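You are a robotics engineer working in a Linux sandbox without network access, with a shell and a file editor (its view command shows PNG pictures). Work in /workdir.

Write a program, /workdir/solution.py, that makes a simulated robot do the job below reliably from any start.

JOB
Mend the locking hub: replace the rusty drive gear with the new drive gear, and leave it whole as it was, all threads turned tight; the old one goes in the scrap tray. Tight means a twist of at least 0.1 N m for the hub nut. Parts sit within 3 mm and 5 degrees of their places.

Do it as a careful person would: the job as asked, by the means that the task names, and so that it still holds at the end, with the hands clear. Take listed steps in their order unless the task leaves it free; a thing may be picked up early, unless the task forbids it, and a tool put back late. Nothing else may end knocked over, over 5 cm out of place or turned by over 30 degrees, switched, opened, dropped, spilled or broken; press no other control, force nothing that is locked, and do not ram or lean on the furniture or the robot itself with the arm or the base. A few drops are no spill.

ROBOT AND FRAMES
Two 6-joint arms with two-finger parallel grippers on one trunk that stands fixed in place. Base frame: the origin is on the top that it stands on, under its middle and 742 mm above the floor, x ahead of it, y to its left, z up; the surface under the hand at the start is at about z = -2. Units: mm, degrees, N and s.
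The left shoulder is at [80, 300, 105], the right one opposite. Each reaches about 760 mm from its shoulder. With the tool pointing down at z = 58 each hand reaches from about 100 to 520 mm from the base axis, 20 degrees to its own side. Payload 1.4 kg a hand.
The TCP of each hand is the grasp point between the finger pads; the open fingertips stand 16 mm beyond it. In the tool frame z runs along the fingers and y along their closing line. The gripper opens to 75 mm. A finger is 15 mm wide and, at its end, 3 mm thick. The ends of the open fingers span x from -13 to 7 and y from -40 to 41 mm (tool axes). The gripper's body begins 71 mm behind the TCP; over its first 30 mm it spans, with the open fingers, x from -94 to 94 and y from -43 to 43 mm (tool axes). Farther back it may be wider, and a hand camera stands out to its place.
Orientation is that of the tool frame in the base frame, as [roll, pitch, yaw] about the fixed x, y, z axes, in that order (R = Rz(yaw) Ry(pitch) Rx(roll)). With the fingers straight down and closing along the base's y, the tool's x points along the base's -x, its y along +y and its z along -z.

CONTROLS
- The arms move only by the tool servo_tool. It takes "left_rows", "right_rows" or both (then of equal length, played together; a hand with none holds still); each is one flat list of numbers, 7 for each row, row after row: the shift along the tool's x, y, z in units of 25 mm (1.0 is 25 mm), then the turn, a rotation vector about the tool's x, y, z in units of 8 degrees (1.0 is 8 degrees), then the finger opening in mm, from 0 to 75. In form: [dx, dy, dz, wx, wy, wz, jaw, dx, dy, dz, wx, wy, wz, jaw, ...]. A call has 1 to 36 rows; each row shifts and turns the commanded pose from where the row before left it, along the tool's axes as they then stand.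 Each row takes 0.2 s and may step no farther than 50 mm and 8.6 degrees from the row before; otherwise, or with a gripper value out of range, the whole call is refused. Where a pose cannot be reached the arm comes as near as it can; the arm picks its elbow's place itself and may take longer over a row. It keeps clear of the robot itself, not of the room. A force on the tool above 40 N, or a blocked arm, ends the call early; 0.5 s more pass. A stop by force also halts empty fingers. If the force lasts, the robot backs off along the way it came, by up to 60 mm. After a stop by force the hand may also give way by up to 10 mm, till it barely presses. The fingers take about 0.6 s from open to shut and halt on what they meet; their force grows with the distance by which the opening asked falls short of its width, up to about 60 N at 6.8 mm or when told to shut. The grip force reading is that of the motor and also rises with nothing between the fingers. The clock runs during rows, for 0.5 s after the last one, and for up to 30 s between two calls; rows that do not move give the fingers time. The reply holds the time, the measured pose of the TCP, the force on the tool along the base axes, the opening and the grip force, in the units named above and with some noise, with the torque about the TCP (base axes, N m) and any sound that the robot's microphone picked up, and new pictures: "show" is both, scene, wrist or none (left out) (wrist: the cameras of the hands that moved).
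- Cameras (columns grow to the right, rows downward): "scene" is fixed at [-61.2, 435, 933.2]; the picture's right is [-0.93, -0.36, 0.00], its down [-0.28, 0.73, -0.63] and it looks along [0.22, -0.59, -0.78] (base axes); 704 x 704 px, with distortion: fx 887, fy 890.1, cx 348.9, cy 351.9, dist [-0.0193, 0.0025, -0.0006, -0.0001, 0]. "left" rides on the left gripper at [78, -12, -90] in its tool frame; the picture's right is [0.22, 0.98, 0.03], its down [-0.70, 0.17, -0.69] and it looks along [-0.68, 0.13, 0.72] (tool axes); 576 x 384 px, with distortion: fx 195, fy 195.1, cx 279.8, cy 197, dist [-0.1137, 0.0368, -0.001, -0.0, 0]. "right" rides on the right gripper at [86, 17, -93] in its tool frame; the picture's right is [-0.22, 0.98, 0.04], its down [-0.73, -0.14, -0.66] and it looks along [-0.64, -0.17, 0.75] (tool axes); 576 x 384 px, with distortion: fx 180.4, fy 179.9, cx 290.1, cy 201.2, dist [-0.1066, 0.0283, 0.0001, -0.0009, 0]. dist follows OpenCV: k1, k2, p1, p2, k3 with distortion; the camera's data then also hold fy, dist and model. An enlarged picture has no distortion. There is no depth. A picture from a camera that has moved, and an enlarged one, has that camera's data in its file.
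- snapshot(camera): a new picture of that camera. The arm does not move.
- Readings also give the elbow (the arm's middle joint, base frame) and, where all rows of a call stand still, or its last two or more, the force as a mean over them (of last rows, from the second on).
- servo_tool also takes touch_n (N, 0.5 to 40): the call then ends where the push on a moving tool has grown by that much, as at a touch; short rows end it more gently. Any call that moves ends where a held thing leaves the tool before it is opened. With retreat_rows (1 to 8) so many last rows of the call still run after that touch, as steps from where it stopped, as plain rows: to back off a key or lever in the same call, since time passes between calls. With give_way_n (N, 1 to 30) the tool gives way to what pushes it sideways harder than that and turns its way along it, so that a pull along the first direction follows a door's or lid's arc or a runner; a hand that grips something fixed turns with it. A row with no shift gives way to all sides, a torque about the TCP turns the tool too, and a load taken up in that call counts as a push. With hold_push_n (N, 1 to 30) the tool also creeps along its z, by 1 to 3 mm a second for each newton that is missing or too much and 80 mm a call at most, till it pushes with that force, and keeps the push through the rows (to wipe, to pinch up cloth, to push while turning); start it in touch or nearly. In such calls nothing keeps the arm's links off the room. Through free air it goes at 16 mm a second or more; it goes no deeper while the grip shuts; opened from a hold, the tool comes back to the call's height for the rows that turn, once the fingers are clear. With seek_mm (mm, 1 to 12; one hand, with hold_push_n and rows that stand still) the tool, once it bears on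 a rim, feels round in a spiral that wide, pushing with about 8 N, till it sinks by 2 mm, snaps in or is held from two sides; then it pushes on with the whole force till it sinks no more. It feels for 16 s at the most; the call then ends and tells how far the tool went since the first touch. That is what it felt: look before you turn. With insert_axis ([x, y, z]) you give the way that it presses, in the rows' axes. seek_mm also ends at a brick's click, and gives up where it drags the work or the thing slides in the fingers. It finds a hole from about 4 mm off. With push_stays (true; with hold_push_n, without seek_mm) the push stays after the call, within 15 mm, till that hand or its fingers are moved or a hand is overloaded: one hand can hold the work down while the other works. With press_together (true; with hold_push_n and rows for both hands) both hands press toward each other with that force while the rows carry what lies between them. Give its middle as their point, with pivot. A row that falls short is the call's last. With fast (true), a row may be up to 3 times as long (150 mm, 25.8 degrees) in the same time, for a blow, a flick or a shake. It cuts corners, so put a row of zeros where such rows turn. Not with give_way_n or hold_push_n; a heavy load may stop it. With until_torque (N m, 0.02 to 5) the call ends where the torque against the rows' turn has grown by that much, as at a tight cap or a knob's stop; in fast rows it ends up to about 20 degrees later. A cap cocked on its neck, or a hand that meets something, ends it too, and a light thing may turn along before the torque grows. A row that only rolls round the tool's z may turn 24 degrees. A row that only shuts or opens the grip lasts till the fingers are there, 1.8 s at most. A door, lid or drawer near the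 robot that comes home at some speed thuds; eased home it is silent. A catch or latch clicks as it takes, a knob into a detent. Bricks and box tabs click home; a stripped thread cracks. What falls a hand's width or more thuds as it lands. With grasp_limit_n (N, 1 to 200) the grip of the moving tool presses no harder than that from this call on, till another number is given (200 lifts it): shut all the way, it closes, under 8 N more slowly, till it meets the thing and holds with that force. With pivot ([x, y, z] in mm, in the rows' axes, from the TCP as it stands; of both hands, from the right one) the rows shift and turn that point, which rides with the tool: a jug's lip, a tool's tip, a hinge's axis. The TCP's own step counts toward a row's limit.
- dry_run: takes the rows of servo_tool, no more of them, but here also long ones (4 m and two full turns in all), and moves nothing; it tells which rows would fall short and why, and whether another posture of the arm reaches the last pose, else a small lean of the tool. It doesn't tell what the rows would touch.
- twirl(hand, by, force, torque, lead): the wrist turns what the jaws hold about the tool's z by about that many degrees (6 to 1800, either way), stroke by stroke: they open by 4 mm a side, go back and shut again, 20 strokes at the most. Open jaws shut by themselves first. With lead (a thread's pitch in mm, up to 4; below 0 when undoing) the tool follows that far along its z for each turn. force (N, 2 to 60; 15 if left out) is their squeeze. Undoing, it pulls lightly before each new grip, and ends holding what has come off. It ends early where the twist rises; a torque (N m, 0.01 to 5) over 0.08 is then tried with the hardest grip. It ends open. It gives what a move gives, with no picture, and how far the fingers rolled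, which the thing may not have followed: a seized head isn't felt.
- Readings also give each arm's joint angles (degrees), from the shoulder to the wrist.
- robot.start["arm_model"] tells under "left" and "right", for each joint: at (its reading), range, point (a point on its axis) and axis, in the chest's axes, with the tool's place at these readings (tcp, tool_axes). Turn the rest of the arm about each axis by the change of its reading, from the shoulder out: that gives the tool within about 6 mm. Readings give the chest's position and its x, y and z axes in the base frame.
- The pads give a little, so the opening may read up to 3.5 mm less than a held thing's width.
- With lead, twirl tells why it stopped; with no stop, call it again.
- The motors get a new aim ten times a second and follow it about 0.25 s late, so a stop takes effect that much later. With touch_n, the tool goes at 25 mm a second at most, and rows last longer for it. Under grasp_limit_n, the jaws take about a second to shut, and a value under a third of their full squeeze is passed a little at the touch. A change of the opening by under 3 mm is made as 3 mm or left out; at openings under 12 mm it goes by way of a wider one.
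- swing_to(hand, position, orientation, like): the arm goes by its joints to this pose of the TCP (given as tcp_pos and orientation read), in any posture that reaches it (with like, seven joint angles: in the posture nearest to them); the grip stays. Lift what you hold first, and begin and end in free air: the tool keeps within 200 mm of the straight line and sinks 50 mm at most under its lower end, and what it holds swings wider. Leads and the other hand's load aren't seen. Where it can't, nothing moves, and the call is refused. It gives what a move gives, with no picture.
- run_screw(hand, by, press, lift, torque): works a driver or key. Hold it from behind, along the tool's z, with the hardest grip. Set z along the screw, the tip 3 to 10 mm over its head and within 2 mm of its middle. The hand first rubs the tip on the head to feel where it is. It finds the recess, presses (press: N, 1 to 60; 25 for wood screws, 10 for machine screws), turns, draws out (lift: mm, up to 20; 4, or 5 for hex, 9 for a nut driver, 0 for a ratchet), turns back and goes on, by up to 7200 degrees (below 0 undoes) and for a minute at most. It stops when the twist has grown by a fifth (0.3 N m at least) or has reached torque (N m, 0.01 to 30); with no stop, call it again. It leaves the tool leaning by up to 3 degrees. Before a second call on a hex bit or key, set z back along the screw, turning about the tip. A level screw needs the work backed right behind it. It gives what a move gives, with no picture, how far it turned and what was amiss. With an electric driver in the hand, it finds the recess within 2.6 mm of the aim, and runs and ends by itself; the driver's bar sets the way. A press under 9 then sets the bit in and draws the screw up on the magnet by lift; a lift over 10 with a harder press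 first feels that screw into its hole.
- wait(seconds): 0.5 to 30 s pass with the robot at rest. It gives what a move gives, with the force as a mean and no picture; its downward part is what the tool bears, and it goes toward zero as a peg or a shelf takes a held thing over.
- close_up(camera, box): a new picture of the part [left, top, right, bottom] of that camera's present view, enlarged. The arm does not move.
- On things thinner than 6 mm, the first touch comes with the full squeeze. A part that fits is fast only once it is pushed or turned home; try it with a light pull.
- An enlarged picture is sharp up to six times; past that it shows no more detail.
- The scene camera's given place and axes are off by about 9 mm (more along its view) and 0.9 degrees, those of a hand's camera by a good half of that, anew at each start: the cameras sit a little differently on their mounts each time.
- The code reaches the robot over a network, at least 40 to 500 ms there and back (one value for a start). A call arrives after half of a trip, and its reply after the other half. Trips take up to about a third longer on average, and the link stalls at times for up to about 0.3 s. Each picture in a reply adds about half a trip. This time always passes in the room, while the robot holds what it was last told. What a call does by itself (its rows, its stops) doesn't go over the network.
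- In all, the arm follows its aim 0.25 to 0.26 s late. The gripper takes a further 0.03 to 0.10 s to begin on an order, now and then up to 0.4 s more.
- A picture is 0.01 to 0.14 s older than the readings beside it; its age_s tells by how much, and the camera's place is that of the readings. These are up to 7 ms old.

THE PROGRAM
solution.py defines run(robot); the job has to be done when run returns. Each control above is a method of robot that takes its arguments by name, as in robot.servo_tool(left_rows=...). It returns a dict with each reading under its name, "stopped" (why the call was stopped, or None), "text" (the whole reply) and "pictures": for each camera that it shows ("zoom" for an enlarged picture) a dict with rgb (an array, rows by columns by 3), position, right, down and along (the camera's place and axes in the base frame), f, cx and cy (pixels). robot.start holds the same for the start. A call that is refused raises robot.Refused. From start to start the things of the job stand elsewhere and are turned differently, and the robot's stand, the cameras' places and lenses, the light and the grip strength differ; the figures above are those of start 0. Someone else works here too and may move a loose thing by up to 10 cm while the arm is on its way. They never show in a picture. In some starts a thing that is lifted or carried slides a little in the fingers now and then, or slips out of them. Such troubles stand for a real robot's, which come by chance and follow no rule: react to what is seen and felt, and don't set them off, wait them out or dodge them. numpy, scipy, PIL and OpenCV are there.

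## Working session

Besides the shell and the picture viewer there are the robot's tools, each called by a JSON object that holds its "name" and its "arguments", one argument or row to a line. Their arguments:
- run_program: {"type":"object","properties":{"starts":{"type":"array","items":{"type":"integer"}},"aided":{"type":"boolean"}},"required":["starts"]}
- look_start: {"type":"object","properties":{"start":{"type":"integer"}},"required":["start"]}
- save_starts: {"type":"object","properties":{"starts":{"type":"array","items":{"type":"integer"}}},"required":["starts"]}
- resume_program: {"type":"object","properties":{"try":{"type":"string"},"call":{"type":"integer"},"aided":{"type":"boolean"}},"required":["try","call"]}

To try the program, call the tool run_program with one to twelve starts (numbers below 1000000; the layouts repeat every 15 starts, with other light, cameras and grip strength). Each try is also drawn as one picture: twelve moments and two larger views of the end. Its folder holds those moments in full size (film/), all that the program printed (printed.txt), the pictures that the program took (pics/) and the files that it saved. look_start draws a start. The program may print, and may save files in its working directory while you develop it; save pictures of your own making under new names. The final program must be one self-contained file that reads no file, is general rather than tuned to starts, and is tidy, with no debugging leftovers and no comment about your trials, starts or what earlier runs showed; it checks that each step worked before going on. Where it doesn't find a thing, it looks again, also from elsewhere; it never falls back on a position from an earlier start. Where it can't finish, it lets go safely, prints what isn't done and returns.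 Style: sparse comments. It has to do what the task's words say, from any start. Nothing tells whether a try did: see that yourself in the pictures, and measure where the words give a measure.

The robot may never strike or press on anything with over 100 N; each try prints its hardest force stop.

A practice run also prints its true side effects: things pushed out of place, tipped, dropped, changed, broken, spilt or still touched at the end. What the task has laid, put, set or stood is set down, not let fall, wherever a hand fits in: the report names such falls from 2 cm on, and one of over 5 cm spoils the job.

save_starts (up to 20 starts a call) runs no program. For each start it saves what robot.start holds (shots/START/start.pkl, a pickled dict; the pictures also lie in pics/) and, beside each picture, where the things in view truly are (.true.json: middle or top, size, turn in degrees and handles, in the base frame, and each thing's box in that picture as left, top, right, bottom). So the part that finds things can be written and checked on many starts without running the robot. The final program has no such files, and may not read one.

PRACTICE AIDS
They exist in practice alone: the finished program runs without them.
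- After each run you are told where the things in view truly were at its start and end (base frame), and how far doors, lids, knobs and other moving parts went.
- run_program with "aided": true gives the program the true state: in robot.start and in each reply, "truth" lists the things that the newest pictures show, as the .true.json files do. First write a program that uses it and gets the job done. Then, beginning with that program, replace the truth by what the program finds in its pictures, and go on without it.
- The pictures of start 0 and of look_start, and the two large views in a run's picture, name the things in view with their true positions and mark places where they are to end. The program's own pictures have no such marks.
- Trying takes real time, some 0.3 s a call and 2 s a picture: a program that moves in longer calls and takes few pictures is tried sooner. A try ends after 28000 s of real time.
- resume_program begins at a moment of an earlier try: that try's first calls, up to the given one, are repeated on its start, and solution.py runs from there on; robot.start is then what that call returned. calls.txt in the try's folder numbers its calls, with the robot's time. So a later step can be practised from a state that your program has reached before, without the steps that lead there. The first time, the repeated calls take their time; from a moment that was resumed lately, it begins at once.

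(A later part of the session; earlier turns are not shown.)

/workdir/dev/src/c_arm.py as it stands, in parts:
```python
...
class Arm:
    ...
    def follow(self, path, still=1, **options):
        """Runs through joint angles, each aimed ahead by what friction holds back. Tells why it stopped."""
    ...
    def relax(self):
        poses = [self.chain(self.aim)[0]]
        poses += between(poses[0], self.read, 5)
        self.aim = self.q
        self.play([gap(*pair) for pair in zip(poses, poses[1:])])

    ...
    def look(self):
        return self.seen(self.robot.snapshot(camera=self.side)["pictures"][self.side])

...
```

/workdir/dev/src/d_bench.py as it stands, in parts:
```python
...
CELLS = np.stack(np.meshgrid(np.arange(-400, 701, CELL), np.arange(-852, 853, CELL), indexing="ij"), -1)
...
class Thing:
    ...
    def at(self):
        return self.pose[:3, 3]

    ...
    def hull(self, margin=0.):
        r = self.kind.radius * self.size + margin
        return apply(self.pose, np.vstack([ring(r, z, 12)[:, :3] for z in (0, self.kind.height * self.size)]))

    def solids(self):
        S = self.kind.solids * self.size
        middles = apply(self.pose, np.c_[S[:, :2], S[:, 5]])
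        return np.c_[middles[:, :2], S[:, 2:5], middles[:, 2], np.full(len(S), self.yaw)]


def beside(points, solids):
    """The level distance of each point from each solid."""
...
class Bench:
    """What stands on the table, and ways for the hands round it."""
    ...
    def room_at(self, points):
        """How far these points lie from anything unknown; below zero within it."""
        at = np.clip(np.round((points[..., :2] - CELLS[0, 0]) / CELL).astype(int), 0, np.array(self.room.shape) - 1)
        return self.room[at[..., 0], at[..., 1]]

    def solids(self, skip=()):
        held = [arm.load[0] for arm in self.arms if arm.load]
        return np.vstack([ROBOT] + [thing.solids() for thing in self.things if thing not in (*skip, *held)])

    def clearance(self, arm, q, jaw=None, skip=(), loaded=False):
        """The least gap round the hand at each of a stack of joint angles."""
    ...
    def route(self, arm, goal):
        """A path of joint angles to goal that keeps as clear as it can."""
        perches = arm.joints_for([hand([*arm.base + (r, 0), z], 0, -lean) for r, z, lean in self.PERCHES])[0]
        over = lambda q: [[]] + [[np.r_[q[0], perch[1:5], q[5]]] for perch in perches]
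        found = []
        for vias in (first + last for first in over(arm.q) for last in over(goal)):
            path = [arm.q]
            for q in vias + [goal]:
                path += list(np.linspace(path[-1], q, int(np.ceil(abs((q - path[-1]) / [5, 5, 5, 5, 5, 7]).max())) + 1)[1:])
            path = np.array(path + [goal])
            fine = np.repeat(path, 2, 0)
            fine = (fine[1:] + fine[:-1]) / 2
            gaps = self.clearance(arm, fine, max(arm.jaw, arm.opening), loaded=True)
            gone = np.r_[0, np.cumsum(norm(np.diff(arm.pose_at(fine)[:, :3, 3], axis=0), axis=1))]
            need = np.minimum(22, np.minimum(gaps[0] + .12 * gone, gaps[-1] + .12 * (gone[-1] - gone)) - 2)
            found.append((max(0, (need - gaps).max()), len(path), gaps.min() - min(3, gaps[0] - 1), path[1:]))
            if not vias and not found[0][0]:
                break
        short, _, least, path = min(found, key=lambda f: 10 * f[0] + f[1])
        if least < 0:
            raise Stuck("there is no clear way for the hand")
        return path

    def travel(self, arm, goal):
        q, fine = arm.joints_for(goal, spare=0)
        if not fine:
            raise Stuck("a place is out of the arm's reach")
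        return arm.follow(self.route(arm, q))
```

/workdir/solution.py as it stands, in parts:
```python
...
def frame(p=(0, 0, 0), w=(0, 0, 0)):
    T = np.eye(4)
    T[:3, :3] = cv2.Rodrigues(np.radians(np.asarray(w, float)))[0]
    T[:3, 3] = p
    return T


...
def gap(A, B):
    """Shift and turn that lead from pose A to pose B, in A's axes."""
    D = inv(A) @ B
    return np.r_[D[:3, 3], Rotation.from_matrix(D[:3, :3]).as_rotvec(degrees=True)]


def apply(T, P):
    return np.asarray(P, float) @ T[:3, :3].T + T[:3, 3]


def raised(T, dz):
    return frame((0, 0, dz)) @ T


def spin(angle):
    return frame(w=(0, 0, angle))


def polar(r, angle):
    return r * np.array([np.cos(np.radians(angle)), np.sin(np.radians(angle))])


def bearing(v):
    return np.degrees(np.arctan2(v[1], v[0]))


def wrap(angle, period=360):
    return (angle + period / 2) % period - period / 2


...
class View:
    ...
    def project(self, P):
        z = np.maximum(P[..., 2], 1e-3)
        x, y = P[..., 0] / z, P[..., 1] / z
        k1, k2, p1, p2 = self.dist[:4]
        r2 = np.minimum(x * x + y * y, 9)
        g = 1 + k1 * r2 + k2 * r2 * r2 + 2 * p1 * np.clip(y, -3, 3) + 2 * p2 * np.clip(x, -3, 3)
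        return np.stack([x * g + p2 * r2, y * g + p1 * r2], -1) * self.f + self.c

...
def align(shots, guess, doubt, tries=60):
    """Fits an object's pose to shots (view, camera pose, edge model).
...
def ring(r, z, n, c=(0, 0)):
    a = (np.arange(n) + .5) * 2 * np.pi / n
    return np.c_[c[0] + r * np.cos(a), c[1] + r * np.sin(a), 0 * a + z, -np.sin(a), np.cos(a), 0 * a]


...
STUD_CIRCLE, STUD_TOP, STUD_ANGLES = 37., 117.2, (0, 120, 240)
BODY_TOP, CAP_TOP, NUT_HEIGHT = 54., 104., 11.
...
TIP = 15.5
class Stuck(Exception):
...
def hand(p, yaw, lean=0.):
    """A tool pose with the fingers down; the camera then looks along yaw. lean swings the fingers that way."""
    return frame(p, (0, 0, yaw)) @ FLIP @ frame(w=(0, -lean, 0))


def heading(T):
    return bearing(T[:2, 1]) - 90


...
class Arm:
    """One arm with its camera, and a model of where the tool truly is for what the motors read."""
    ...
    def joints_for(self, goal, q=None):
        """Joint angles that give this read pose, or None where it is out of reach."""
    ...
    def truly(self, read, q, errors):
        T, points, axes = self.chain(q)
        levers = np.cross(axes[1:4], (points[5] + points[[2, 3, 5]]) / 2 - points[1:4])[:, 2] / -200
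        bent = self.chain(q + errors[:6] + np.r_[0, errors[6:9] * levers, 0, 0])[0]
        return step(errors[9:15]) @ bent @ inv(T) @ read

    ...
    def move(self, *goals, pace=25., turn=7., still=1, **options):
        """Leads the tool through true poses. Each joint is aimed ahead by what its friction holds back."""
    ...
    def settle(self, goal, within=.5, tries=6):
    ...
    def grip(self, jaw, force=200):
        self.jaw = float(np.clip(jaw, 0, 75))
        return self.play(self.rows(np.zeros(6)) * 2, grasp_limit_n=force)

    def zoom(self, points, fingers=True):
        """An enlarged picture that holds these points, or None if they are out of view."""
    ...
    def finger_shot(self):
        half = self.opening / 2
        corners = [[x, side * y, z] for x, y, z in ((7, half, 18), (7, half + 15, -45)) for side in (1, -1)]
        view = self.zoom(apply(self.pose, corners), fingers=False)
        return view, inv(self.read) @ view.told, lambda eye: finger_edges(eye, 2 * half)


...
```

```bash
cd /workdir/dev && sed -i 's/z\], 0, -lean) for/z], 0, lean) for/' src/d_bench.py && cat > src/e_job.py <<'E'


# ---------------------------------------------------------------- the job

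class Job:
    def __init__(self, robot):
        self.robot = robot
        self.arms = [Arm(robot, side) for side in ("left", "right")]
        self.bench = Bench(self.arms)
        self.capped = True

    def steps(self):
        return [(self.survey,), (self.calibrate,), *((self.undo_nut, i) for i in range(3)), (self.lift_cap,)]

    # ---- knowing where the hand is

    def sight(self, doubt=3., dial=False):
        """Finds from the hub where the working hand truly is."""
        arm, hub = self.arm, self.hub
        model = hub.model(capped=self.capped, dial=dial)
        frames = (np.r_[ring(130, 0, 12), ring(45, 120, 12)], ring(48, 112, 12))
        shots = [(arm.zoom(apply(hub.pose, hub.size * P[:, :3])), model) for P in frames]
        rough = align(shots[:1], hub.pose, [doubt] * 3 + [.5 + doubt / 6] * 3, 200)
        fit = align(shots, rough.pose, [1, 1, 1, .5, .5, .5])
        camera = inv(fit.pose) @ arm.camera
        log("sight", round(fit.share, 2), gap(arm.pose, hub.pose @ camera @ inv(arm.mount)))
        arm.rest = inv(arm.truly(arm.q, arm.errors)) @ hub.pose @ camera @ inv(arm.mount)
        camera[:3, 3] /= hub.size
        arm.sightings.append((arm.q, camera))
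        return shots[1][0]

    def refit(self, arm, landmark):
        """Explains all sightings of a level thing by errors of the arm and by that thing's place and size."""
        q = np.array([q for q, _ in arm.sightings])

        def misses(x):
            pose, size = landmark.pose @ frame(x[15:18], (0, 0, x[18])), landmark.size + x[19] / 100
            seen = [gap(tool @ arm.mount, pose @ frame(C[:3, 3] * (size - 1)) @ C) / [.3, .3, .3, .1, .1, .1]
                    for tool, (_, C) in zip(arm.truly(q, x[:15]), arm.sightings)]
            return np.r_[np.ravel(seen), x[:15] / arm.SLACK, x[15:] / [30, 30, 10, 10, 8]]

        x = least_squares(misses, np.r_[arm.errors, np.zeros(5)], max_nfev=6).x
        arm.errors, arm.rest = x[:15], np.eye(4)
        landmark.pose, landmark.size = landmark.pose @ frame(x[15:18], (0, 0, x[18])), landmark.size + x[19] / 100
        log("refit", x[:15], landmark.at, landmark.size)

    def calibrate(self):
        arm, hub, fingers = self.arm, self.hub, []
        out = bearing(hub.at[:2] - arm.base)
        for height, yaw, lean, jaw in ((208, 0, 15, 75), (183, 65, 7, 40), (183, -65, 7, 20), (172, 0, 5, 60)):
            arm.jaw = jaw
            self.bench.travel(arm, frame(hub.at + (0, 0, height), (*polar(lean, out - 90), 0)) @ hand((0, 0, 0), out + yaw))
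            fingers.append(arm.finger_shot())
            fit = align(fingers, np.eye(4), [4, 3, 4, .5, .5, .5])
            arm.mount = inv(fit.pose) @ fingers[-1][0].pose
            log("fingers", fit.share, gap(np.eye(4), fit.pose))
            self.sight(6 if arm.sightings else 15, dial=not arm.sightings)
            self.refit(arm, hub)
        self.bench.level = hub.at[2]
        self.cap = Thing(CAP, hub.spot(BODY_TOP), hub.size)
        self.nuts = [Thing(NUT, hub.spot(CAP_TOP + 1.5, STUD_CIRCLE, a), hub.size) for a in STUD_ANGLES]
        self.bench.things += [self.cap, *self.nuts]

    # ---- seeing the parts

    def measure(self, arm, thing, doubt, turns=(0,), **options):
        view = arm.zoom(thing.hull(2 + 2 * doubt[0]))
        shots = [(view, thing.model(**options))]
        fit = max((align(shots, thing.pose @ spin(a), doubt) for a in turns), key=lambda fit: fit.share)
        log("measure", thing.name, round(fit.share, 2), gap(thing.pose, fit.pose))
        keep(thing.name, arm, view, fit=fit.pose, guess=thing.pose, s=thing.size, hub=self.hub.pose)
        return fit

    # ---- handling

    def lower(self, arm, goal, beyond=6.):
        """Goes down to goal and on until something bears the hand; returns how far above goal that is."""
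        arm.move(raised(goal, 2), pace=8)
        for _ in range(8):
            before = arm.pose[2, 3] - goal[2, 3]
            arm.move(raised(goal, before - 5), pace=2.5)
            now = arm.pose[2, 3] - goal[2, 3]
            if before - now < 1.8 or now < -beyond:
                break
        arm.relax()
        log("lowered", now)
        return now

    def free_spot(self, arm):
        """A pose on the bare table for what this hand holds."""
        bench, (thing, hold) = self.bench, arm.load
        spots = CELLS[::3, ::3].reshape(-1, 2)
        spots = spots[abs(norm(spots - arm.base, axis=1) - 260) < 90]
        room = np.minimum(bench.room_at(spots), beside(spots, bench.solids()).min(1)) - thing.kind.radius * thing.size
        spots, room = spots[room > 15], room[room > 15]
        poses = np.array([frame([*spot, bench.level], (0, 0, bearing(spot - arm.base) + turn - heading(inv(hold))))
                          for spot in spots for turn in (-60, 0, 60)])
        q, fine = arm.joints_for(poses @ inv(hold))
        fine &= arm.joints_for(raised(poses, 70) @ inv(hold))[1]
        gaps = bench.clearance(arm, q, arm.opening + 20)
        worth = (np.minimum(np.repeat(room, 3), 45) + 2 * np.minimum(gaps, 30) - .1 * abs(q[:, 0] - arm.q[0])
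                 - .1 * abs(norm(poses[:, :2, 3] - arm.base, axis=1) - 230) - .03 * abs(q[:, 5]))
        fine &= gaps > 8
        if not fine.any():
            raise Stuck(f"there is no room to put the {thing.name} down")
        return poses[fine][np.argmax(worth[fine])]

    def park(self, arm):
        thing, hold = arm.load
        goal = self.free_spot(arm) @ inv(hold)
        self.bench.travel(arm, raised(goal, 45))
        arm.move(raised(goal, 10))
        self.lower(arm, raised(goal, 2), 14)
        self.release(arm)
        arm.move(raised(arm.pose, 25), pace=8)
        thing.pose = self.measure(arm, thing, [1.5, 1.5, 1, 1, 1, 3]).pose
        arm.move(raised(arm.pose, 30))

    def release(self, arm, by=10):
        thing, hold = arm.load
        thing.pose, arm.load = arm.pose @ hold, None
        arm.grip(arm.opening + by)

    # ---- nuts

    def on_nut(self, nut, yaw, high):
        return hand(nut.at + (0, 0, TIP + high), yaw)

    def sweep(self, nut):
        """How high to take a nut, and between which headings the hand can turn there."""
        arm = self.arm
        yaws = bearing(nut.at[:2] - arm.base) + np.arange(-130, 131, 4)
        best = (0, 0, 0, 0)
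        for high in (3.5, 4.5, 5.5, 6.5):
            q, fine = arm.joints_for([self.on_nut(nut, yaw, high) for yaw in yaws], spare=3)
            fine &= self.bench.clearance(arm, q, NUT_JAW, skip=[nut]) > .5
            ends = np.flatnonzero(np.diff(np.r_[0, fine, 0])).reshape(-1, 2) - (0, 1)
            for low, top in yaws[ends]:
                best = max(best, (min((top - low) // 60, 3) - high / 2 + (top - low) / 1000 + 9, high, low, top))
        _, high, low, top = best
        if top - low < 40:
            raise Stuck("there is no room to turn a nut")
        spare = max(0, (top - low) - max(60, min((top - low) // 60, 3) * 60) - 4) / 2
        return high, low + spare, top - spare

    def swivel(self, nut, high, yaw, rise=0., turn=7., **options):
        arm = self.arm
        out = bearing(nut.at[:2] - arm.base)
        start = out + wrap(heading(arm.pose) - out)
        shares = np.linspace(0, 1, int(abs(yaw - start) / turn) + 2)[1:]
        poses = [self.on_nut(nut, start + t * (yaw - start), high + t * rise) for t in shares]
        return arm.follow(arm.joints_for(poses)[0], **options)

    def gauge(self, nut, doubt=.7):
        """Updates the height and turn of a nut on its stud and returns that height in the hub's measure."""
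        fit = self.measure(self.arm, nut, [.4, .4, doubt, .3, .3, 8], (0, 20, 40))
        nut.pose = frame([*nut.at[:2], fit.pose[2, 3]], (0, 0, bearing(fit.pose[:2, 0])))
        return (nut.at[2] - self.hub.at[2]) / nut.size

    def undo_nut(self, index):
        arm, nut = self.arm, self.nuts[index]
        high, low, top = self.sweep(nut)
        arm.jaw = NUT_JAW
        self.bench.travel(arm, self.on_nut(nut, low + 30, 25))
        self.sight()
        height = self.gauge(nut, 1.5)
        for stroke_ in range(60):
            high, low, top = self.sweep(nut)
            start = low + (nut.yaw - low) % 60
            log("stroke", height, high, low, top, start, truth_of(self.robot, "nut")[index][:2])
            if stroke_:
                self.swivel(nut, high, start, turn=12, fast=True)
                height = self.gauge(nut)
            else:
                arm.settle(self.on_nut(nut, start, 14), 1)
            arm.settle(self.on_nut(nut, start, high), 1.2, 3)
            arm.grip(0, 30)
            rise = PITCH * nut.size * (top - start) / 360
            self.swivel(nut, high, top, rise)
            nut.pose = frame(nut.at + (0, 0, rise), (0, 0, heading(arm.pose)))
            if height + rise > THREAD_TOP - .7:
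                here = self.on_nut(nut, top, high)
                arm.move(raised(here, 7), pace=3)
                if arm.pose[2, 3] > here[2, 3] + 4:
                    break
                arm.relax()
            arm.grip(NUT_JAW)
        arm.load = nut, inv(here) @ nut.pose
        arm.move(raised(here, 22), pace=8)
        nut.pose = arm.pose @ arm.load[1]
        arm.load = nut, inv(arm.pose) @ self.measure(arm, nut, [.7, .7, .7, 1, 1, 3]).pose
        self.park(arm)

    def lift_cap(self):
        arm, cap = self.arm, self.cap
        out = bearing(cap.at[:2] - arm.base)
        yaw = out + wrap(cap.yaw + 90 - out, 180)
        grasp = hand(cap.spot(56).dot([0, 0, 0, 1])[:3], yaw, 15) @ frame((0, 0, -TIP))
        arm.jaw = 26
        self.bench.travel(arm, raised(grasp, 35))
        self.sight()
        cap.pose = self.measure(arm, cap, [.7, .7, 3, 1, 1, 1]).pose
        grasp = hand(cap.spot(56).dot([0, 0, 0, 1])[:3], yaw, 15) @ frame((0, 0, -TIP))
        arm.settle(raised(grasp, 18), 1)
        arm.settle(grasp, 1)
        arm.grip(0)
        arm.load = cap, inv(arm.pose) @ cap.pose
        for dz in (20, 45, 75):
            arm.move(raised(grasp, dz), pace=5)
            cap.pose = arm.pose @ arm.load[1]
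            arm.load = cap, inv(arm.pose) @ self.measure(arm, cap, [1, 1, 1, 2, 2, 1]).pose
            keep("lifted", arm, arm.look(), hub=self.hub.pose, s=cap.size)
        self.capped = False
        self.park(arm)


NUT_JAW = 23.
E
cat > devlog.py <<'E'
import os, pickle, sys, time, traceback
np.set_printoptions(precision=2, suppress=True, linewidth=200, legacy='1.25')
_LOG = open('log.txt', 'w', buffering=1)
def log(*a): print(*[round(x,2) if isinstance(x,float) else x for x in a], file=_LOG)
class Spy:
    def __init__(s, robot):
        s.r = robot; s.start = robot.start; s.Refused = robot.Refused; s.n = 0; s.last = robot.start; s.truth = robot.start.get('truth')
    def __getattr__(s, name):
        def call(**k):
            o = getattr(s.r, name)(**k); s.n += 1
            s.truth = o.get('truth', s.truth)
            if 'time_s' in o and 'left_tcp_pos' in o:
                s.last = o
                h = k.get('hand') or ('left' if 'left_rows' in k else 'right')
                extra = [l for l in o['text'].split('\n') if not l.startswith(('time_s', 'left_', 'right_', 'chest')) and 'joints allow' not in l]
                opts = ' '.join(f'{a[:6]}={b}' for a, b in k.items() if not a.endswith('rows'))
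                f = lambda v: ','.join(str(x) for x in v)
                log(f"   #{s.n} {name[:2]} {h[0]} {len(k.get(h+'_rows',[]))//7} {opts} t={o['time_s']:.0f} p={f(o[h+'_tcp_pos'])} o={f(o[h+'_orientation'])} F={f(o[h+'_contact_force'])} T={f(o[h+'_torque'])} j={o[h+'_opening']} g={o[h+'_grasp_force']}", *(['!!', o['stopped'] or '', *extra] if extra or o['stopped'] else []))
            return o
        return call
def truth_of(robot, name):
    return [(t['centre'], t['yaw'], t['tilt'], t['size']) for t in robot.truth or [] if name in t['name'] and 'centre' in t] + [()] * 3
_K = [0]
os.makedirs('keep', exist_ok=True)
def keep(tag, arm, v, **k):
    d = dict(tag=tag, call=SPY.n, jpg=cv2.imencode('.jpg', v.rgb, [1, 96, cv2.IMWRITE_JPEG_SAMPLING_FACTOR, cv2.IMWRITE_JPEG_SAMPLING_FACTOR_444])[1], f=v.f, c=v.c, dist=v.dist, open=cv2.imencode('.png', v.open)[1], camera=v.pose, pose=arm.pose if arm else None, jaw=arm.opening if arm else 0, truth=SPY.truth, **k)
    pickle.dump(d, open(f'keep/{_K[0]:03d}.pkl', 'wb')); _K[0] += 1
class _P(pickle.Pickler):
    def persistent_id(s, o):
        if isinstance(o, Spy): return 'SPY'
        if isinstance(o, (Kind, type)) or callable(o):
            for n, g in globals().items():
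                if g is o and (isinstance(o, Kind) or getattr(o, '__module__', '') == __name__): return n
class _U(pickle.Unpickler):
    def persistent_load(s, n): return globals()[n]
def checkpoint(job, i):
    _P(open(f'state{i}.pkl', 'wb')).dump((SPY.n, job)); log('=== step', i, 'begins after call', SPY.n, 'cpu', round(time.process_time()))
def restore(path):
    SPY.n, job = _U(open('/workdir/runs/' + path, 'rb')).load(); return job
def scene_zoom(robot,P,r,tag):
    v=View(robot.snapshot(camera='scene')['pictures']['scene']); X=apply(inv(v.told),P); u=v.project(X); h=r*v.f[0]/X[2]
    keep(tag,None,View(robot.close_up(camera='scene',box=[int(x) for x in (*(u-h),*(u+h))])['pictures']['zoom']))
E
cat > devrun.py <<'E'
def _survey(self):
    tr=self.robot.start['truth']
    nuts=np.array([t['centre'] for t in tr if t['name']=='hub nut']); cap=[t for t in tr if t['name']=='hub cap'][0]
    self.hub=Thing(HUB,frame([*nuts.mean(0)[:2],-3],[0,0,cap['yaw']+90])); b=self.bench; b.things.append(self.hub); b.level=-3
    S=np.array([[*t['centre'][:2],t['size'][0]/2,t['size'][1]/2,0,0,t['yaw']] for t in tr if 'centre' in t and not any(k in t['name'] for k in('hub','gear','tray'))]+[[-500,0,500,2000,0,0,0]])
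    b.room=beside(CELLS,S).min(-1)
    for t in tr:
        if t['name']=='scrap tray': self.tray=Thing(TRAY,frame([*t['centre'][:2],-3],[0,0,t['yaw']])); b.things.append(self.tray)
        if t['name']=='new drive gear': self.new=Thing(GEAR,frame([*t['centre'][:2],-3],[0,0,t['yaw']]),name='new gear'); b.things.append(self.new)
    self.arm=min(self.arms,key=lambda a:norm(a.base-self.hub.at[:2]))
    for a in self.arms: a.move(hand([*a.base+polar(220,a.q[0]),150],a.q[0]))
if not hasattr(Job,'survey'): Job.survey=_survey
def run(robot):
    global SPY
    SPY=Spy(robot); first=0
    if FROM: job=restore(f'{FROM[0]}/state{FROM[1]}.pkl'); first=FROM[1]
    else: job=Job(SPY)
    try:
        for i,(f,*a) in enumerate(job.steps()):
            if i<first: continue
            checkpoint(job,i)
            if i>=UPTO: break
            f(*a)
        else: checkpoint(job,i+1)
        if 'extra' in globals(): extra(job)
    except Exception:
        log(traceback.format_exc()); print(traceback.format_exc()[-600:])
E
cat > mk <<'E'
#!/bin/bash
# mk FROM UPTO extra...
cd /workdir/dev; (cat src/*.py devlog.py; echo "FROM=$1; UPTO=$2"; cat devrun.py "${@:3}") > ../solution.py; python3 -m py_compile ../solution.py; rm -rf ../__pycache__; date
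E
chmod +x mk; cat > x_open.py <<'E'
def extra(j):
    arm,hub=j.arm,j.hub; out=bearing(hub.at[:2]-arm.base); arm.jaw=75
    for h,yaw,lean,back in ((165,0,0,0),(160,60,0,0),(160,-60,0,0),(160,100,0,-30),(160,-100,0,-30),(160,0,0,-60),(170,20,25,20)):
        j.bench.travel(arm,hand(hub.at+(*polar(-back,out+yaw),h),out+yaw,lean)); j.sight()
        keep('open',arm,arm.zoom(apply(hub.pose,hub.size*np.r_[ring(30,50,12),ring(25,110,12)][:,:3])),hub=hub.pose,s=hub.size)
    scene_zoom(j.robot,hub.at+(0,0,80),60,'scene'); log(j.robot.truth)
E
./mk None 99 x_open.py
```

```text
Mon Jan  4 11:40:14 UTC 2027
```

{"name": "run_program", "arguments": {
  "starts": [0],
  "aided": true
}}

```text
start 0: the program ran to its end; ended at 843 s after 446 calls; force stops 2, the hardest at 40 N; side effects: none; picture: runs/013_start0/film.png
truly, at the start (base frame, mm): new drive gear middle [131.0, -8.0, 8.0], turned -134.0 degrees; hub cap middle [184.0, -167.0, 83.0], turned -95.0 degrees; hub nut middle [211.0, -169.0, 106.0], turned -41.0 degrees; hub nut middle [161.0, -134.0, 105.0], turned -137.0 degrees; hub nut middle [156.0, -195.0, 105.0], turned -49.0 degrees; scrap top [239.0, -418.0, 2.0], turned -100.0 degrees; brake cleaner can middle [576.0, 336.0, 91.0], turned -70.0 degrees; leaflet middle [492.0, -107.0, 128.0], turned -90.0 degrees; scrap tray middle [239.0, -418.0, 13.0], turned -100.0 degrees; washer rest middle [306.0, -22.0, 10.0], turned -119.0 degrees; oxygen sensor box middle [787.0, 283.0, 27.0], turned 107.0 degrees
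truly, at the end (base frame, mm): bronze washer middle [176.0, -166.0, 52.0], turned -95.0 degrees; new drive gear middle [131.0, -8.0, 8.0], turned -134.0 degrees; return spring middle [176.0, -166.0, 82.0], turned -95.0 degrees; hub cap middle [-16.0, -506.0, 30.0], turned 77.0 degrees; hub nut middle [303.0, -300.0, 3.0], turned 149.0 degrees; hub nut middle [317.0, -241.0, 3.0], turned 41.0 degrees; hub nut middle [290.0, -62.0, 3.0], turned 128.0 degrees; rusty drive gear middle [176.0, -166.0, 64.0], turned -65.0 degrees; washer rest middle [327.0, -28.0, 10.0], turned -100.0 degrees; scrap tray middle [239.0, -418.0, 13.0], turned -100.0 degrees; brake cleaner can cap middle [576.0, 336.0, 179.0], turned -70.0 degrees; brake cleaner can middle [576.0, 336.0, 91.0], turned -70.0 degrees; leaflet middle [492.0, -107.0, 128.0], turned -90.0 degrees
```

```bash
cd /workdir; grep -vE "^   #.*[0-9]$" runs/013*/log.txt | cut -c1-190 | head -150
```

```text
=== step 0 begins after call 0 cpu 0
=== step 1 begins after call 2 cpu 1
fingers 0.97 [-1.29  1.18  5.12 -0.08  0.08  0.03]
sight 0.85 [  2.91   4.91 -12.3    1.38  -1.28   3.11]
refit [-0.01 -0.23 -0.32 -0.66  0.52  0.11 -0.01 -0.07 -0.01 -0.04 -0.01  0.04  0.   -0.01 -0.02] [ 184.47 -164.58   -4.04] 0.97
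fingers 0.82 [-1.42  1.51  5.4   0.1   0.16  0.55]
sight 0.84 [ 3.27 -0.91  0.12  0.41  0.48  0.53]
refit [ 0.01  0.01  0.12 -1.42  1.36  3.03 -0.01  0.03  0.03  0.    0.   -0.15 -0.02 -0.03  0.01] [ 183.75 -164.71   -0.18] 0.95
fingers 0.69 [-1.26  1.17  5.11 -0.09  0.12 -0.02]
sight 0.88 [ 0.11  0.63 -0.31 -0.13 -0.08 -0.78]
refit [ 0.   -0.22  0.07 -1.12  1.25  2.93 -0.08  0.04  0.09  0.01  0.   -0.03 -0.12 -0.09  0.  ] [ 182.59 -165.36    0.63] 0.95
fingers 0.72 [-1.18  1.25  5.01 -0.22  0.1  -0.25]
sight 0.86 [-0.36 -0.52  0.06 -0.17 -0.08 -0.03]
refit [-0.   -0.48 -0.2  -0.65  1.05  2.3  -0.04 -0.01  0.11  0.01  0.   -0.06 -0.19 -0.09  0.  ] [ 181.45 -165.77    2.13] 0.96
=== step 2 begins after call 18 cpu 2
sight 0.88 [-0.32  0.71 -0.24 -0.18 -0.21 -0.19]
measure nut 0.68 [ 0.01  0.15  1.82 -0.12 -0.06 -5.95]
stroke 106.4 3.5 -54.02 129.98 -10.38 ([211.0, -169.0, 106.0], -41.0)
stroke 106.4 3.5 -54.02 129.98 -50.27 ([211.0, -169.0, 107.0], 98.0)
measure nut 0.64 [ 0.12  0.43  0.2   0.    0.07 -1.78]
stroke 107.09 3.5 -54.02 129.98 -50.07 ([211.0, -169.0, 107.0], -81.0)
measure nut 0.67 [ 0.21  0.8   0.06  0.02  0.1  -1.14]
stroke 107.78 3.5 -54.02 129.98 -50.17 ([211.0, -169.0, 108.0], 99.0)
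measure nut 0.65 [ 0.14  0.59 -0.01 -0.02  0.09 -0.82]
stroke 108.39 3.5 -54.02 129.98 -49.77 ([211.0, -169.0, 108.0], -81.0)
measure nut 0.65 [ 0.34  0.74 -0.04 -0.01  0.06 -1.06]
stroke 108.98 3.5 -54.02 129.98 -49.87 ([211.0, -169.0, 109.0], 99.0)
measure nut 0.64 [ 0.11  0.61 -0.04 -0.    0.08 -0.9 ]
stroke 109.56 3.5 -54.02 129.98 -50.28 ([211.0, -169.0, 110.0], -81.0)
measure nut 0.65 [ 0.19  0.73  0.15 -0.02  0.11 -0.67]
stroke 110.34 3.5 -54.02 129.98 -49.98 ([211.0, -169.0, 110.0], 99.0)
measure nut 0.65 [ 0.31  0.7  -0.23 -0.05  0.04 -0.88]
stroke 110.72 3.5 -54.02 129.98 -50.28 ([211.0, -169.0, 111.0], -82.0)
measure nut 0.64 [ 0.11  0.61  0.13 -0.05  0.12 -0.86]
stroke 111.48 3.5 -54.02 129.98 -49.89 ([211.0, -169.0, 111.0], 99.0)
measure nut 0.62 [ 0.07  0.45  0.04  0.06  0.12 -0.81]
measure nut 0.47 [ 0.01  0.2  -0.91  0.12  0.26 -1.07]
lowered -3.69
measure nut 0.69 [-0.53  0.18  0.58 -0.48 -0.34 -0.11]
=== step 3 begins after call 99 cpu 5
sight 0.79 [ 0.12 -0.43  0.64  0.32 -0.01  0.17]
measure nut 0.69 [-0.08  0.02  0.09  0.01  0.09 17.71]
stroke 104.59 3.5 -6.59 177.41 13.28 ([161.0, -134.0, 105.0], -137.0)
stroke 104.59 3.5 -6.59 177.41 -2.46 ([161.0, -134.0, 105.0], 26.0)
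measure nut 0.51 [ 0.24  0.24 -0.15 -0.01 -0.06 -0.88]
stroke 105.01 3.5 -6.59 177.41 -2.36 ([161.0, -134.0, 106.0], -153.0)
measure nut 0.54 [ 0.23  0.11 -0.08  0.1  -0.01 -0.85]
stroke 105.55 3.5 -6.59 177.41 -2.66 ([161.0, -134.0, 106.0], 26.0)
measure nut 0.53 [ 0.42  0.17 -0.06  0.1   0.07 -1.2 ]
stroke 106.11 3.5 -6.59 177.41 -2.46 ([161.0, -134.0, 107.0], -153.0)
measure nut 0.53 [ 0.22  0.07 -0.04  0.07 -0.04 -0.7 ]
stroke 106.69 3.5 -6.59 177.41 -2.76 ([161.0, -134.0, 107.0], 27.0)
measure nut 0.53 [ 0.1   0.28  0.36  0.18 -0.1   0.07]
stroke 107.69 3.5 -36.59 147.41 -2.66 ([161.0, -134.0, 108.0], -153.0)
measure nut 0.55 [ 0.35  0.22 -0.14  0.11 -0.1  58.95]
stroke 108.17 3.5 -36.59 147.41 -33.05 ([161.0, -134.0, 109.0], -4.0)
measure nut 0.67 [ 0.23  0.21  0.14 -0.02  0.13 -0.54]
stroke 108.84 3.5 -36.59 147.41 -32.86 ([161.0, -134.0, 109.0], 176.0)
measure nut 0.62 [ 0.84  0.53 -0.29  0.03  0.11 -0.1 ]
stroke 109.16 3.5 -36.59 147.41 -32.85 ([161.0, -134.0, 110.0], -4.0)
measure nut 0.71 [ 0.24  0.3   0.47  0.04 -0.02 54.72]
stroke 110.28 3.5 -36.59 147.41 -32.96 ([161.0, -134.0, 110.0], 176.0)
measure nut 0.66 [ 0.36  0.27  0.07  0.04  0.03 59.27]
stroke 110.98 3.5 -36.59 147.41 -32.76 ([161.0, -134.0, 111.0], -4.0)
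measure nut 0.7 [ 0.3   0.17 -0.27 -0.    0.01 -4.56]
stroke 111.32 3.5 -36.59 147.41 -32.96 ([161.0, -134.0, 112.0], 177.0)
measure nut 0.66 [ 0.4   0.36 -0.05  0.12  0.02 -1.29]
stroke 111.89 3.5 -36.59 147.41 -32.76 ([161.0, -134.0, 112.0], -3.0)
measure nut 0.62 [ 0.67  0.49 -0.59 -0.01  0.08  0.39]
measure nut 0.45 [ 0.47  0.23 -0.21 -0.13  0.24 -0.81]
lowered -4.12
measure nut 0.71 [-0.3   0.17  0.52  0.11 -0.58 -0.26]
=== step 4 begins after call 222 cpu 10
sight 0.85 [-1.43  0.65 -0.76 -0.58 -0.03  0.09]
measure nut 0.74 [ 0.01  0.03  0.38 -0.12 -0.03 45.94]
stroke 104.9 6.5 -42.03 141.97 -18.49 ([156.0, -195.0, 105.0], -49.0)
stroke 104.9 6.5 -44.03 139.97 -38.55 ([156.0, -195.0, 105.0], 111.0)
   #239 se r 17 fast=True t=473 p=155.4,-196.0,120.9 o=175.1,1.8,-98.9 F=-0.1,-0.5,-1.4 T=-0.01,0.04,0.02 j=22.7 g=0.0 !! stopped in row 13 (right hand): the force on the tool passed its lim
measure nut 0.21 [ 0.06 -0.39  0.75  0.04 -0.08 38.35]
   #241 se r 18  t=477 p=153.9,-194.0,122.9 o=-178.6,-0.8,136.5 F=0.4,1.1,0.7 T=0.03,-0.01,0.03 j=22.7 g=0.0 !!  stops so far: 1, the hardest at 40 N
   #242 se r 3  t=479 p=155.8,-195.0,122.1 o=-178.5,-0.9,136.4 F=-0.6,-0.6,-0.6 T=-0.01,-0.01,-0.03 j=22.7 g=0.1 !!  stops so far: 1, the hardest at 40 N
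   #243 se r 3  t=480 p=157.7,-194.4,122.9 o=-178.3,-1.0,136.3 F=-1.1,-0.1,-0.7 T=0.0,-0.01,-0.01 j=22.7 g=0.0 !!  stops so far: 1, the hardest at 40 N
   #244 se r 1 grasp_=30 t=482 p=155.6,-196.3,123.0 o=-177.7,-1.0,136.6 F=-1.4,-0.5,-0.5 T=0.01,0.02,-0.02 j=11.8 g=25.5 !!  stops so far: 1, the hardest at 40 N
   #245 se r 28  t=488 p=157.3,-194.1,121.6 o=178.5,0.4,-44.4 F=-0.4,1.8,0.8 T=0.01,0.03,-0.06 j=11.8 g=25.8 !!  stops so far: 1, the hardest at 40 N
   #246 se r 1 grasp_=200 t=489 p=158.2,-194.4,122.0 o=178.5,0.2,-44.4 F=-0.4,0.1,0.6 T=-0.02,0.01,-0.03 j=22.7 g=0.0 !!  stops so far: 1, the hardest at 40 N
stroke 106.24 4.5 -42.03 141.97 13.25 ([156.0, -195.0, 106.0], -78.0)
   #247 se r 11 fast=True t=492 p=154.6,-193.0,121.0 o=175.4,2.0,-99.1 F=-2.9,0.4,0.3 T=-0.11,-0.35,0.69 j=22.6 g=0.1 !! stopped in row 11 (right hand): the force on the tool passed its limi
measure nut 0.24 [-0.34 -0.3   0.03 -0.02 -0.02 46.33]
   #249 se r 11  t=495 p=155.1,-193.9,121.2 o=174.6,2.6,-97.1 F=-1.4,2.0,4.8 T=0.11,-0.13,0.06 j=23.0 g=0.0 !! stopped in row 8 (right hand): the arm was blocked (hand on something outside);
   #250 se r 1 grasp_=30 t=496 p=158.8,-193.9,120.7 o=177.1,1.5,-101.7 F=-1.1,-0.4,-0.1 T=0.09,-0.36,0.58 j=11.5 g=26.5 !!  stops so far: 3, the hardest at 40 N
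   #251 se r 11  t=499 p=156.1,-193.1,120.0 o=178.3,0.0,-44.7 F=1.4,2.8,1.3 T=0.0,0.02,-0.08 j=11.6 g=26.6 !!  stops so far: 3, the hardest at 40 N
   #252 se r 1 grasp_=200 t=500 p=158.4,-194.2,120.9 o=178.6,-0.8,-44.7 F=0.9,0.8,0.0 T=0.04,0.01,0.01 j=22.6 g=0.1 !!  stops so far: 3, the hardest at 40 N
stroke 106.9 4.5 -44.03 139.97 12.94 ([156.0, -195.0, 106.0], -18.0)
   #253 se r 11 fast=True t=503 p=156.2,-196.3,123.0 o=-178.5,-0.8,-173.8 F=1.0,0.8,0.4 T=0.02,-0.01,-0.01 j=22.6 g=0.1 !!  stops so far: 3, the hardest at 40 N
measure nut 0.53 [ 0.44 -0.66 -0.34 -0.09 -0.13 -0.68]
   #255 se r 3  t=505 p=156.3,-197.0,122.6 o=-178.6,-1.1,-174.0 F=-0.8,1.1,-0.1 T=0.02,0.0,0.02 j=22.6 g=0.1 !!  stops so far: 3, the hardest at 40 N
   #256 se r 3  t=506 p=155.5,-197.0,122.3 o=-178.3,-1.6,-173.8 F=-0.4,0.2,1.0 T=-0.01,0.03,-0.01 j=22.6 g=0.1 !!  stops so far: 3, the hardest at 40 N
   #257 se r 3  t=507 p=155.7,-196.9,122.2 o=-178.3,-1.7,-173.6 F=-0.1,0.1,1.3 T=-0.06,0.03,0.03 j=22.6 g=0.1 !!  stops so far: 3, the hardest at 40 N
   #258 se r 1 grasp_=30 t=509 p=156.7,-196.4,121.0 o=-178.1,-1.8,-173.6 F=0.4,0.1,1.0 T=0.1,0.04,0.0 j=11.9 g=24.9 !!  stops so far: 3, the hardest at 40 N
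   #259 se r 21  t=514 p=157.5,-195.0,120.2 o=178.5,-0.6,-46.9 F=-0.5,0.2,1.5 T=0.06,-0.02,-0.01 j=11.8 g=26.3 !!  stops so far: 3, the hardest at 40 N
   #260 se r 1 grasp_=200 t=515 p=157.4,-195.1,120.4 o=178.5,-0.8,-46.6 F=0.4,0.0,0.9 T=0.02,-0.03,-0.06 j=22.7 g=0.3 !!  stops so far: 3, the hardest at 40 N
stroke 106.99 4.5 -44.03 139.97 10.72 ([156.0, -195.0, 107.0], 100.0)
   #261 se r 12 fast=True t=518 p=155.9,-195.5,122.7 o=-178.8,-0.9,-176.0 F=-0.7,0.1,0.1 T=0.02,0.03,0.01 j=22.7 g=0.0 !!  stops so far: 3, the hardest at 40 N
measure nut 0.5 [ 0.51 -0.85 -0.17  0.05 -0.15 -1.28]
   #263 se r 3  t=520 p=155.5,-197.2,122.5 o=-178.4,-1.3,-176.1 F=0.0,0.3,0.2 T=-0.02,-0.02,0.0 j=22.7 g=0.0 !!  stops so far: 3, the hardest at 40 N
   #264 se r 3  t=521 p=155.6,-197.2,122.6 o=-178.4,-1.5,-176.0 F=-0.7,0.1,-0.4 T=-0.01,0.03,-0.02 j=22.7 g=0.1 !!  stops so far: 3, the hardest at 40 N
   #265 se r 3  t=523 p=155.4,-196.8,122.5 o=-178.4,-1.6,-175.6 F=-0.1,-0.8,-0.4 T=-0.04,0.0,-0.03 j=22.7 g=0.1 !!  stops so far: 3, the hardest at 40 N
   #266 se r 1 grasp_=30 t=524 p=156.7,-196.2,122.3 o=-178.3,-1.6,-175.4 F=-0.8,-0.5,1.0 T=0.12,-0.03,0.01 j=11.8 g=25.0 !!  stops so far: 3, the hardest at 40 N
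   #267 se r 21  t=529 p=157.7,-194.5,121.0 o=178.5,-0.6,-47.0 F=0.2,0.3,1.0 T=0.06,0.03,-0.01 j=11.8 g=25.9 !!  stops so far: 3, the hardest at 40 N
   #268 se r 1 grasp_=200 t=530 p=157.6,-194.5,121.1 o=178.5,-0.8,-46.7 F=0.7,0.7,0.2 T=0.04,0.02,0.0 j=22.7 g=0.0 !!  stops so far: 3, the hardest at 40 N
stroke 107.26 4.5 -44.03 139.97 10.62 ([156.0, -195.0, 107.0], -140.0)
   #269 se r 12 fast=True t=533 p=155.3,-196.8,123.2 o=-178.5,-0.8,-176.1 F=0.1,0.8,0.8 T=-0.02,-0.04,0.02 j=22.7 g=0.0 !!  stops so far: 3, the hardest at 40 N
measure nut 0.52 [ 0.84 -1.12 -0.3   0.04 -0.15 -0.74]
   #271 se r 3  t=535 p=156.1,-197.7,123.1 o=-178.7,-1.3,-176.4 F=-0.7,0.3,-0.2 T=0.04,-0.01,-0.01 j=22.7 g=0.0 !!  stops so far: 3, the hardest at 40 N
   #272 se r 3  t=536 p=155.5,-197.1,122.8 o=-178.5,-1.5,-175.7 F=-0.6,-0.5,-0.3 T=-0.01,0.02,0.0 j=22.7 g=0.5 !!  stops so far: 3, the hardest at 40 N
   #273 se r 3  t=538 p=155.6,-197.0,122.8 o=-178.3,-1.8,-175.6 F=-1.3,-0.7,1.1 T=0.01,-0.03,-0.01 j=22.7 g=0.4 !!  stops so far: 3, the hardest at 40 N
   #274 se r 1 grasp_=30 t=539 p=156.2,-196.1,122.3 o=-178.3,-1.7,-175.4 F=-0.6,-1.7,1.0 T=0.09,0.0,-0.01 j=11.8 g=24.5 !!  stops so far: 3, the hardest at 40 N
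   #275 se r 21  t=544 p=157.7,-195.1,121.3 o=178.4,-0.7,-46.9 F=0.7,0.4,0.6 T=0.05,0.07,-0.03 j=11.8 g=25.7 !!  stops so far: 3, the hardest at 40 N
   #276 se r 1 grasp_=200 t=545 p=158.2,-195.5,121.2 o=178.4,-0.7,-46.4 F=0.2,1.7,0.6 T=0.07,0.0,-0.03 j=22.7 g=0.0 !!  stops so far: 3, the hardest at 40 N
stroke 107.39 4.5 -44.03 139.97 10.72 ([156.0, -195.0, 107.0], -20.0)
   #277 se r 12 fast=True t=548 p=156.5,-196.9,123.6 o=-178.6,-0.8,-176.0 F=-0.1,0.7,0.7 T=0.03,-0.06,0.09 j=22.7 g=0.3 !!  stops so far: 3, the hardest at 40 N
measure nut 0.54 [ 0.2  -0.87  0.06  0.06 -0.08 -1.41]
   #279 se r 3  t=550 p=155.5,-196.9,122.9 o=-178.4,-1.3,-176.1 F=-0.9,0.3,0.5 T=-0.01,0.04,-0.04 j=22.7 g=0.0 !!  stops so far: 3, the hardest at 40 N
   #280 se r 3  t=551 p=155.9,-197.7,122.8 o=-178.2,-1.5,-175.8 F=-0.7,1.2,-1.5 T=0.0,0.04,-0.07 j=22.7 g=0.1 !!  stops so far: 3, the hardest at 40 N
   #281 se r 3  t=552 p=155.8,-197.3,122.8 o=-177.9,-1.7,-175.7 F=-0.8,-2.6,1.2 T=0.04,0.0,0.0 j=22.6 g=0.1 !!  stops so far: 3, the hardest at 40 N
   #282 se r 1 grasp_=30 t=554 p=157.0,-196.2,122.6 o=-178.3,-1.4,-175.3 F=-0.8,0.5,0.1 T=0.09,0.0,0.01 j=11.8 g=25.5 !!  stops so far: 3, the hardest at 40 N
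   #283 se r 21  t=559 p=157.3,-194.4,121.4 o=178.4,-0.2,-46.8 F=0.6,0.7,-0.2 T=-0.06,-0.01,-0.06 j=11.8 g=26.4 !!  stops so far: 3, the hardest at 40 N
   #284 se r 1 grasp_=200 t=560 p=157.9,-195.4,122.2 o=178.3,-0.7,-46.5 F=1.0,-1.3,0.0 T=0.02,-0.01,0.01 j=22.7 g=0.2 !!  stops so far: 3, the hardest at 40 N
stroke 107.9 3.5 -44.03 139.97 10.83 ([156.0, -195.0, 108.0], 100.0)
   #285 se r 12 fast=True t=564 p=156.2,-196.3,123.2 o=-178.9,-1.0,-176.2 F=0.2,0.1,0.6 T=0.0,-0.03,0.01 j=22.7 g=0.1 !!  stops so far: 3, the hardest at 40 N
measure nut 0.48 [ 0.36 -0.99  0.25 -0.02 -0.07 -1.29]
   #287 se r 3  t=565 p=155.4,-196.2,122.9 o=-178.5,-1.4,-175.9 F=-0.5,-0.4,0.8 T=-0.01,0.01,-0.01 j=22.7 g=0.3 !!  stops so far: 3, the hardest at 40 N
   #288 se r 3  t=567 p=155.9,-197.0,122.6 o=-178.4,-1.5,-175.8 F=-0.8,0.0,0.7 T=-0.02,-0.04,-0.03 j=22.7 g=0.2 !!  stops so far: 3, the hardest at 40 N
   #289 se r 3  t=568 p=155.6,-196.6,122.5 o=-178.3,-1.5,-175.7 F=-1.3,-0.7,0.1 T=-0.03,-0.04,0.01 j=22.7 g=0.1 !!  stops so far: 3, the hardest at 40 N
   #290 se r 1 grasp_=30 t=570 p=156.5,-196.2,122.2 o=-178.3,-1.5,-175.3 F=0.8,-1.4,0.2 T=0.09,0.03,0.04 j=11.8 g=25.2 !!  stops so far: 3, the hardest at 40 N
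   #291 se r 21  t=574 p=157.4,-194.4,121.3 o=178.3,0.0,-47.0 F=-0.3,1.1,0.9 T=0.04,-0.04,-0.01 j=11.8 g=25.8 !!  stops so far: 3, the hardest at 40 N
   #292 se r 1 grasp_=200 t=576 p=159.0,-194.8,121.7 o=178.6,-0.9,-46.7 F=1.0,0.1,1.2 T=-0.01,0.01,0.01 j=22.7 g=0.0 !!  stops so far: 3, the hardest at 40 N
stroke 108.61 3.5 -42.03 141.97 10.64 ([156.0, -195.0, 108.0], -140.0)
   #293 se r 12 fast=True t=579 p=156.2,-197.1,123.0 o=-178.7,-0.9,-176.3 F=1.1,0.2,1.5 T=-0.01,0.0,0.03 j=22.7 g=0.1 !!  stops so far: 3, the hardest at 40 N
measure nut 0.51 [ 0.45 -0.78 -0.28  0.   -0.16 -1.03]
   #295 se r 3  t=580 p=156.0,-197.4,123.0 o=-178.5,-1.0,-176.1 F=0.0,-0.1,0.3 T=-0.04,-0.03,-0.01 j=22.7 g=0.1 !!  stops so far: 3, the hardest at 40 N
   #296 se r 3  t=582 p=156.0,-197.2,122.9 o=-178.1,-1.5,-176.0 F=-0.6,-0.6,-1.1 T=0.0,0.03,0.03 j=22.7 g=0.2 !!  stops so far: 3, the hardest at 40 N
   #297 se r 3  t=583 p=155.8,-196.8,122.7 o=-178.1,-1.6,-175.6 F=-1.0,-0.8,0.6 T=-0.03,0.0,-0.01 j=22.6 g=0.0 !!  stops so far: 3, the hardest at 40 N
   #298 se r 1 grasp_=30 t=584 p=156.7,-196.2,122.8 o=-178.3,-1.4,-175.4 F=-0.9,-1.6,-0.7 T=0.07,-0.05,-0.03 j=11.8 g=25.0 !!  stops so far: 3, the hardest at 40 N
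   #299 se r 21  t=589 p=157.6,-194.4,121.7 o=178.6,-0.2,-45.2 F=0.9,0.8,0.7 T=0.06,0.03,-0.02 j=11.8 g=25.8 !!  stops so far: 3, the hardest at 40 N
   #300 se r 1 grasp_=200 t=590 p=157.9,-195.7,121.2 o=178.3,-0.4,-44.6 F=-0.2,0.5,1.0 T=-0.02,0.02,-0.02 j=22.7 g=0.0 !!  stops so far: 3, the hardest at 40 N
stroke 108.76 3.5 -42.03 141.97 12.43 ([156.0, -195.0, 109.0], -18.0)
   #301 se r 12 fast=True t=593 p=157.5,-196.8,124.3 o=-178.7,-1.0,-174.5 F=0.1,1.4,0.7 T=-0.02,-0.02,0.03 j=22.7 g=0.0 !!  stops so far: 3, the hardest at 40 N
measure nut 0.48 [ 0.22 -0.85  0.26 -0.01 -0.05 -1.03]
   #303 se r 3  t=595 p=155.6,-197.3,123.4 o=-178.3,-1.2,-174.3 F=0.4,0.4,0.7 T=-0.01,0.01,-0.04 j=22.7 g=0.1 !!  stops so far: 3, the hardest at 40 N
```

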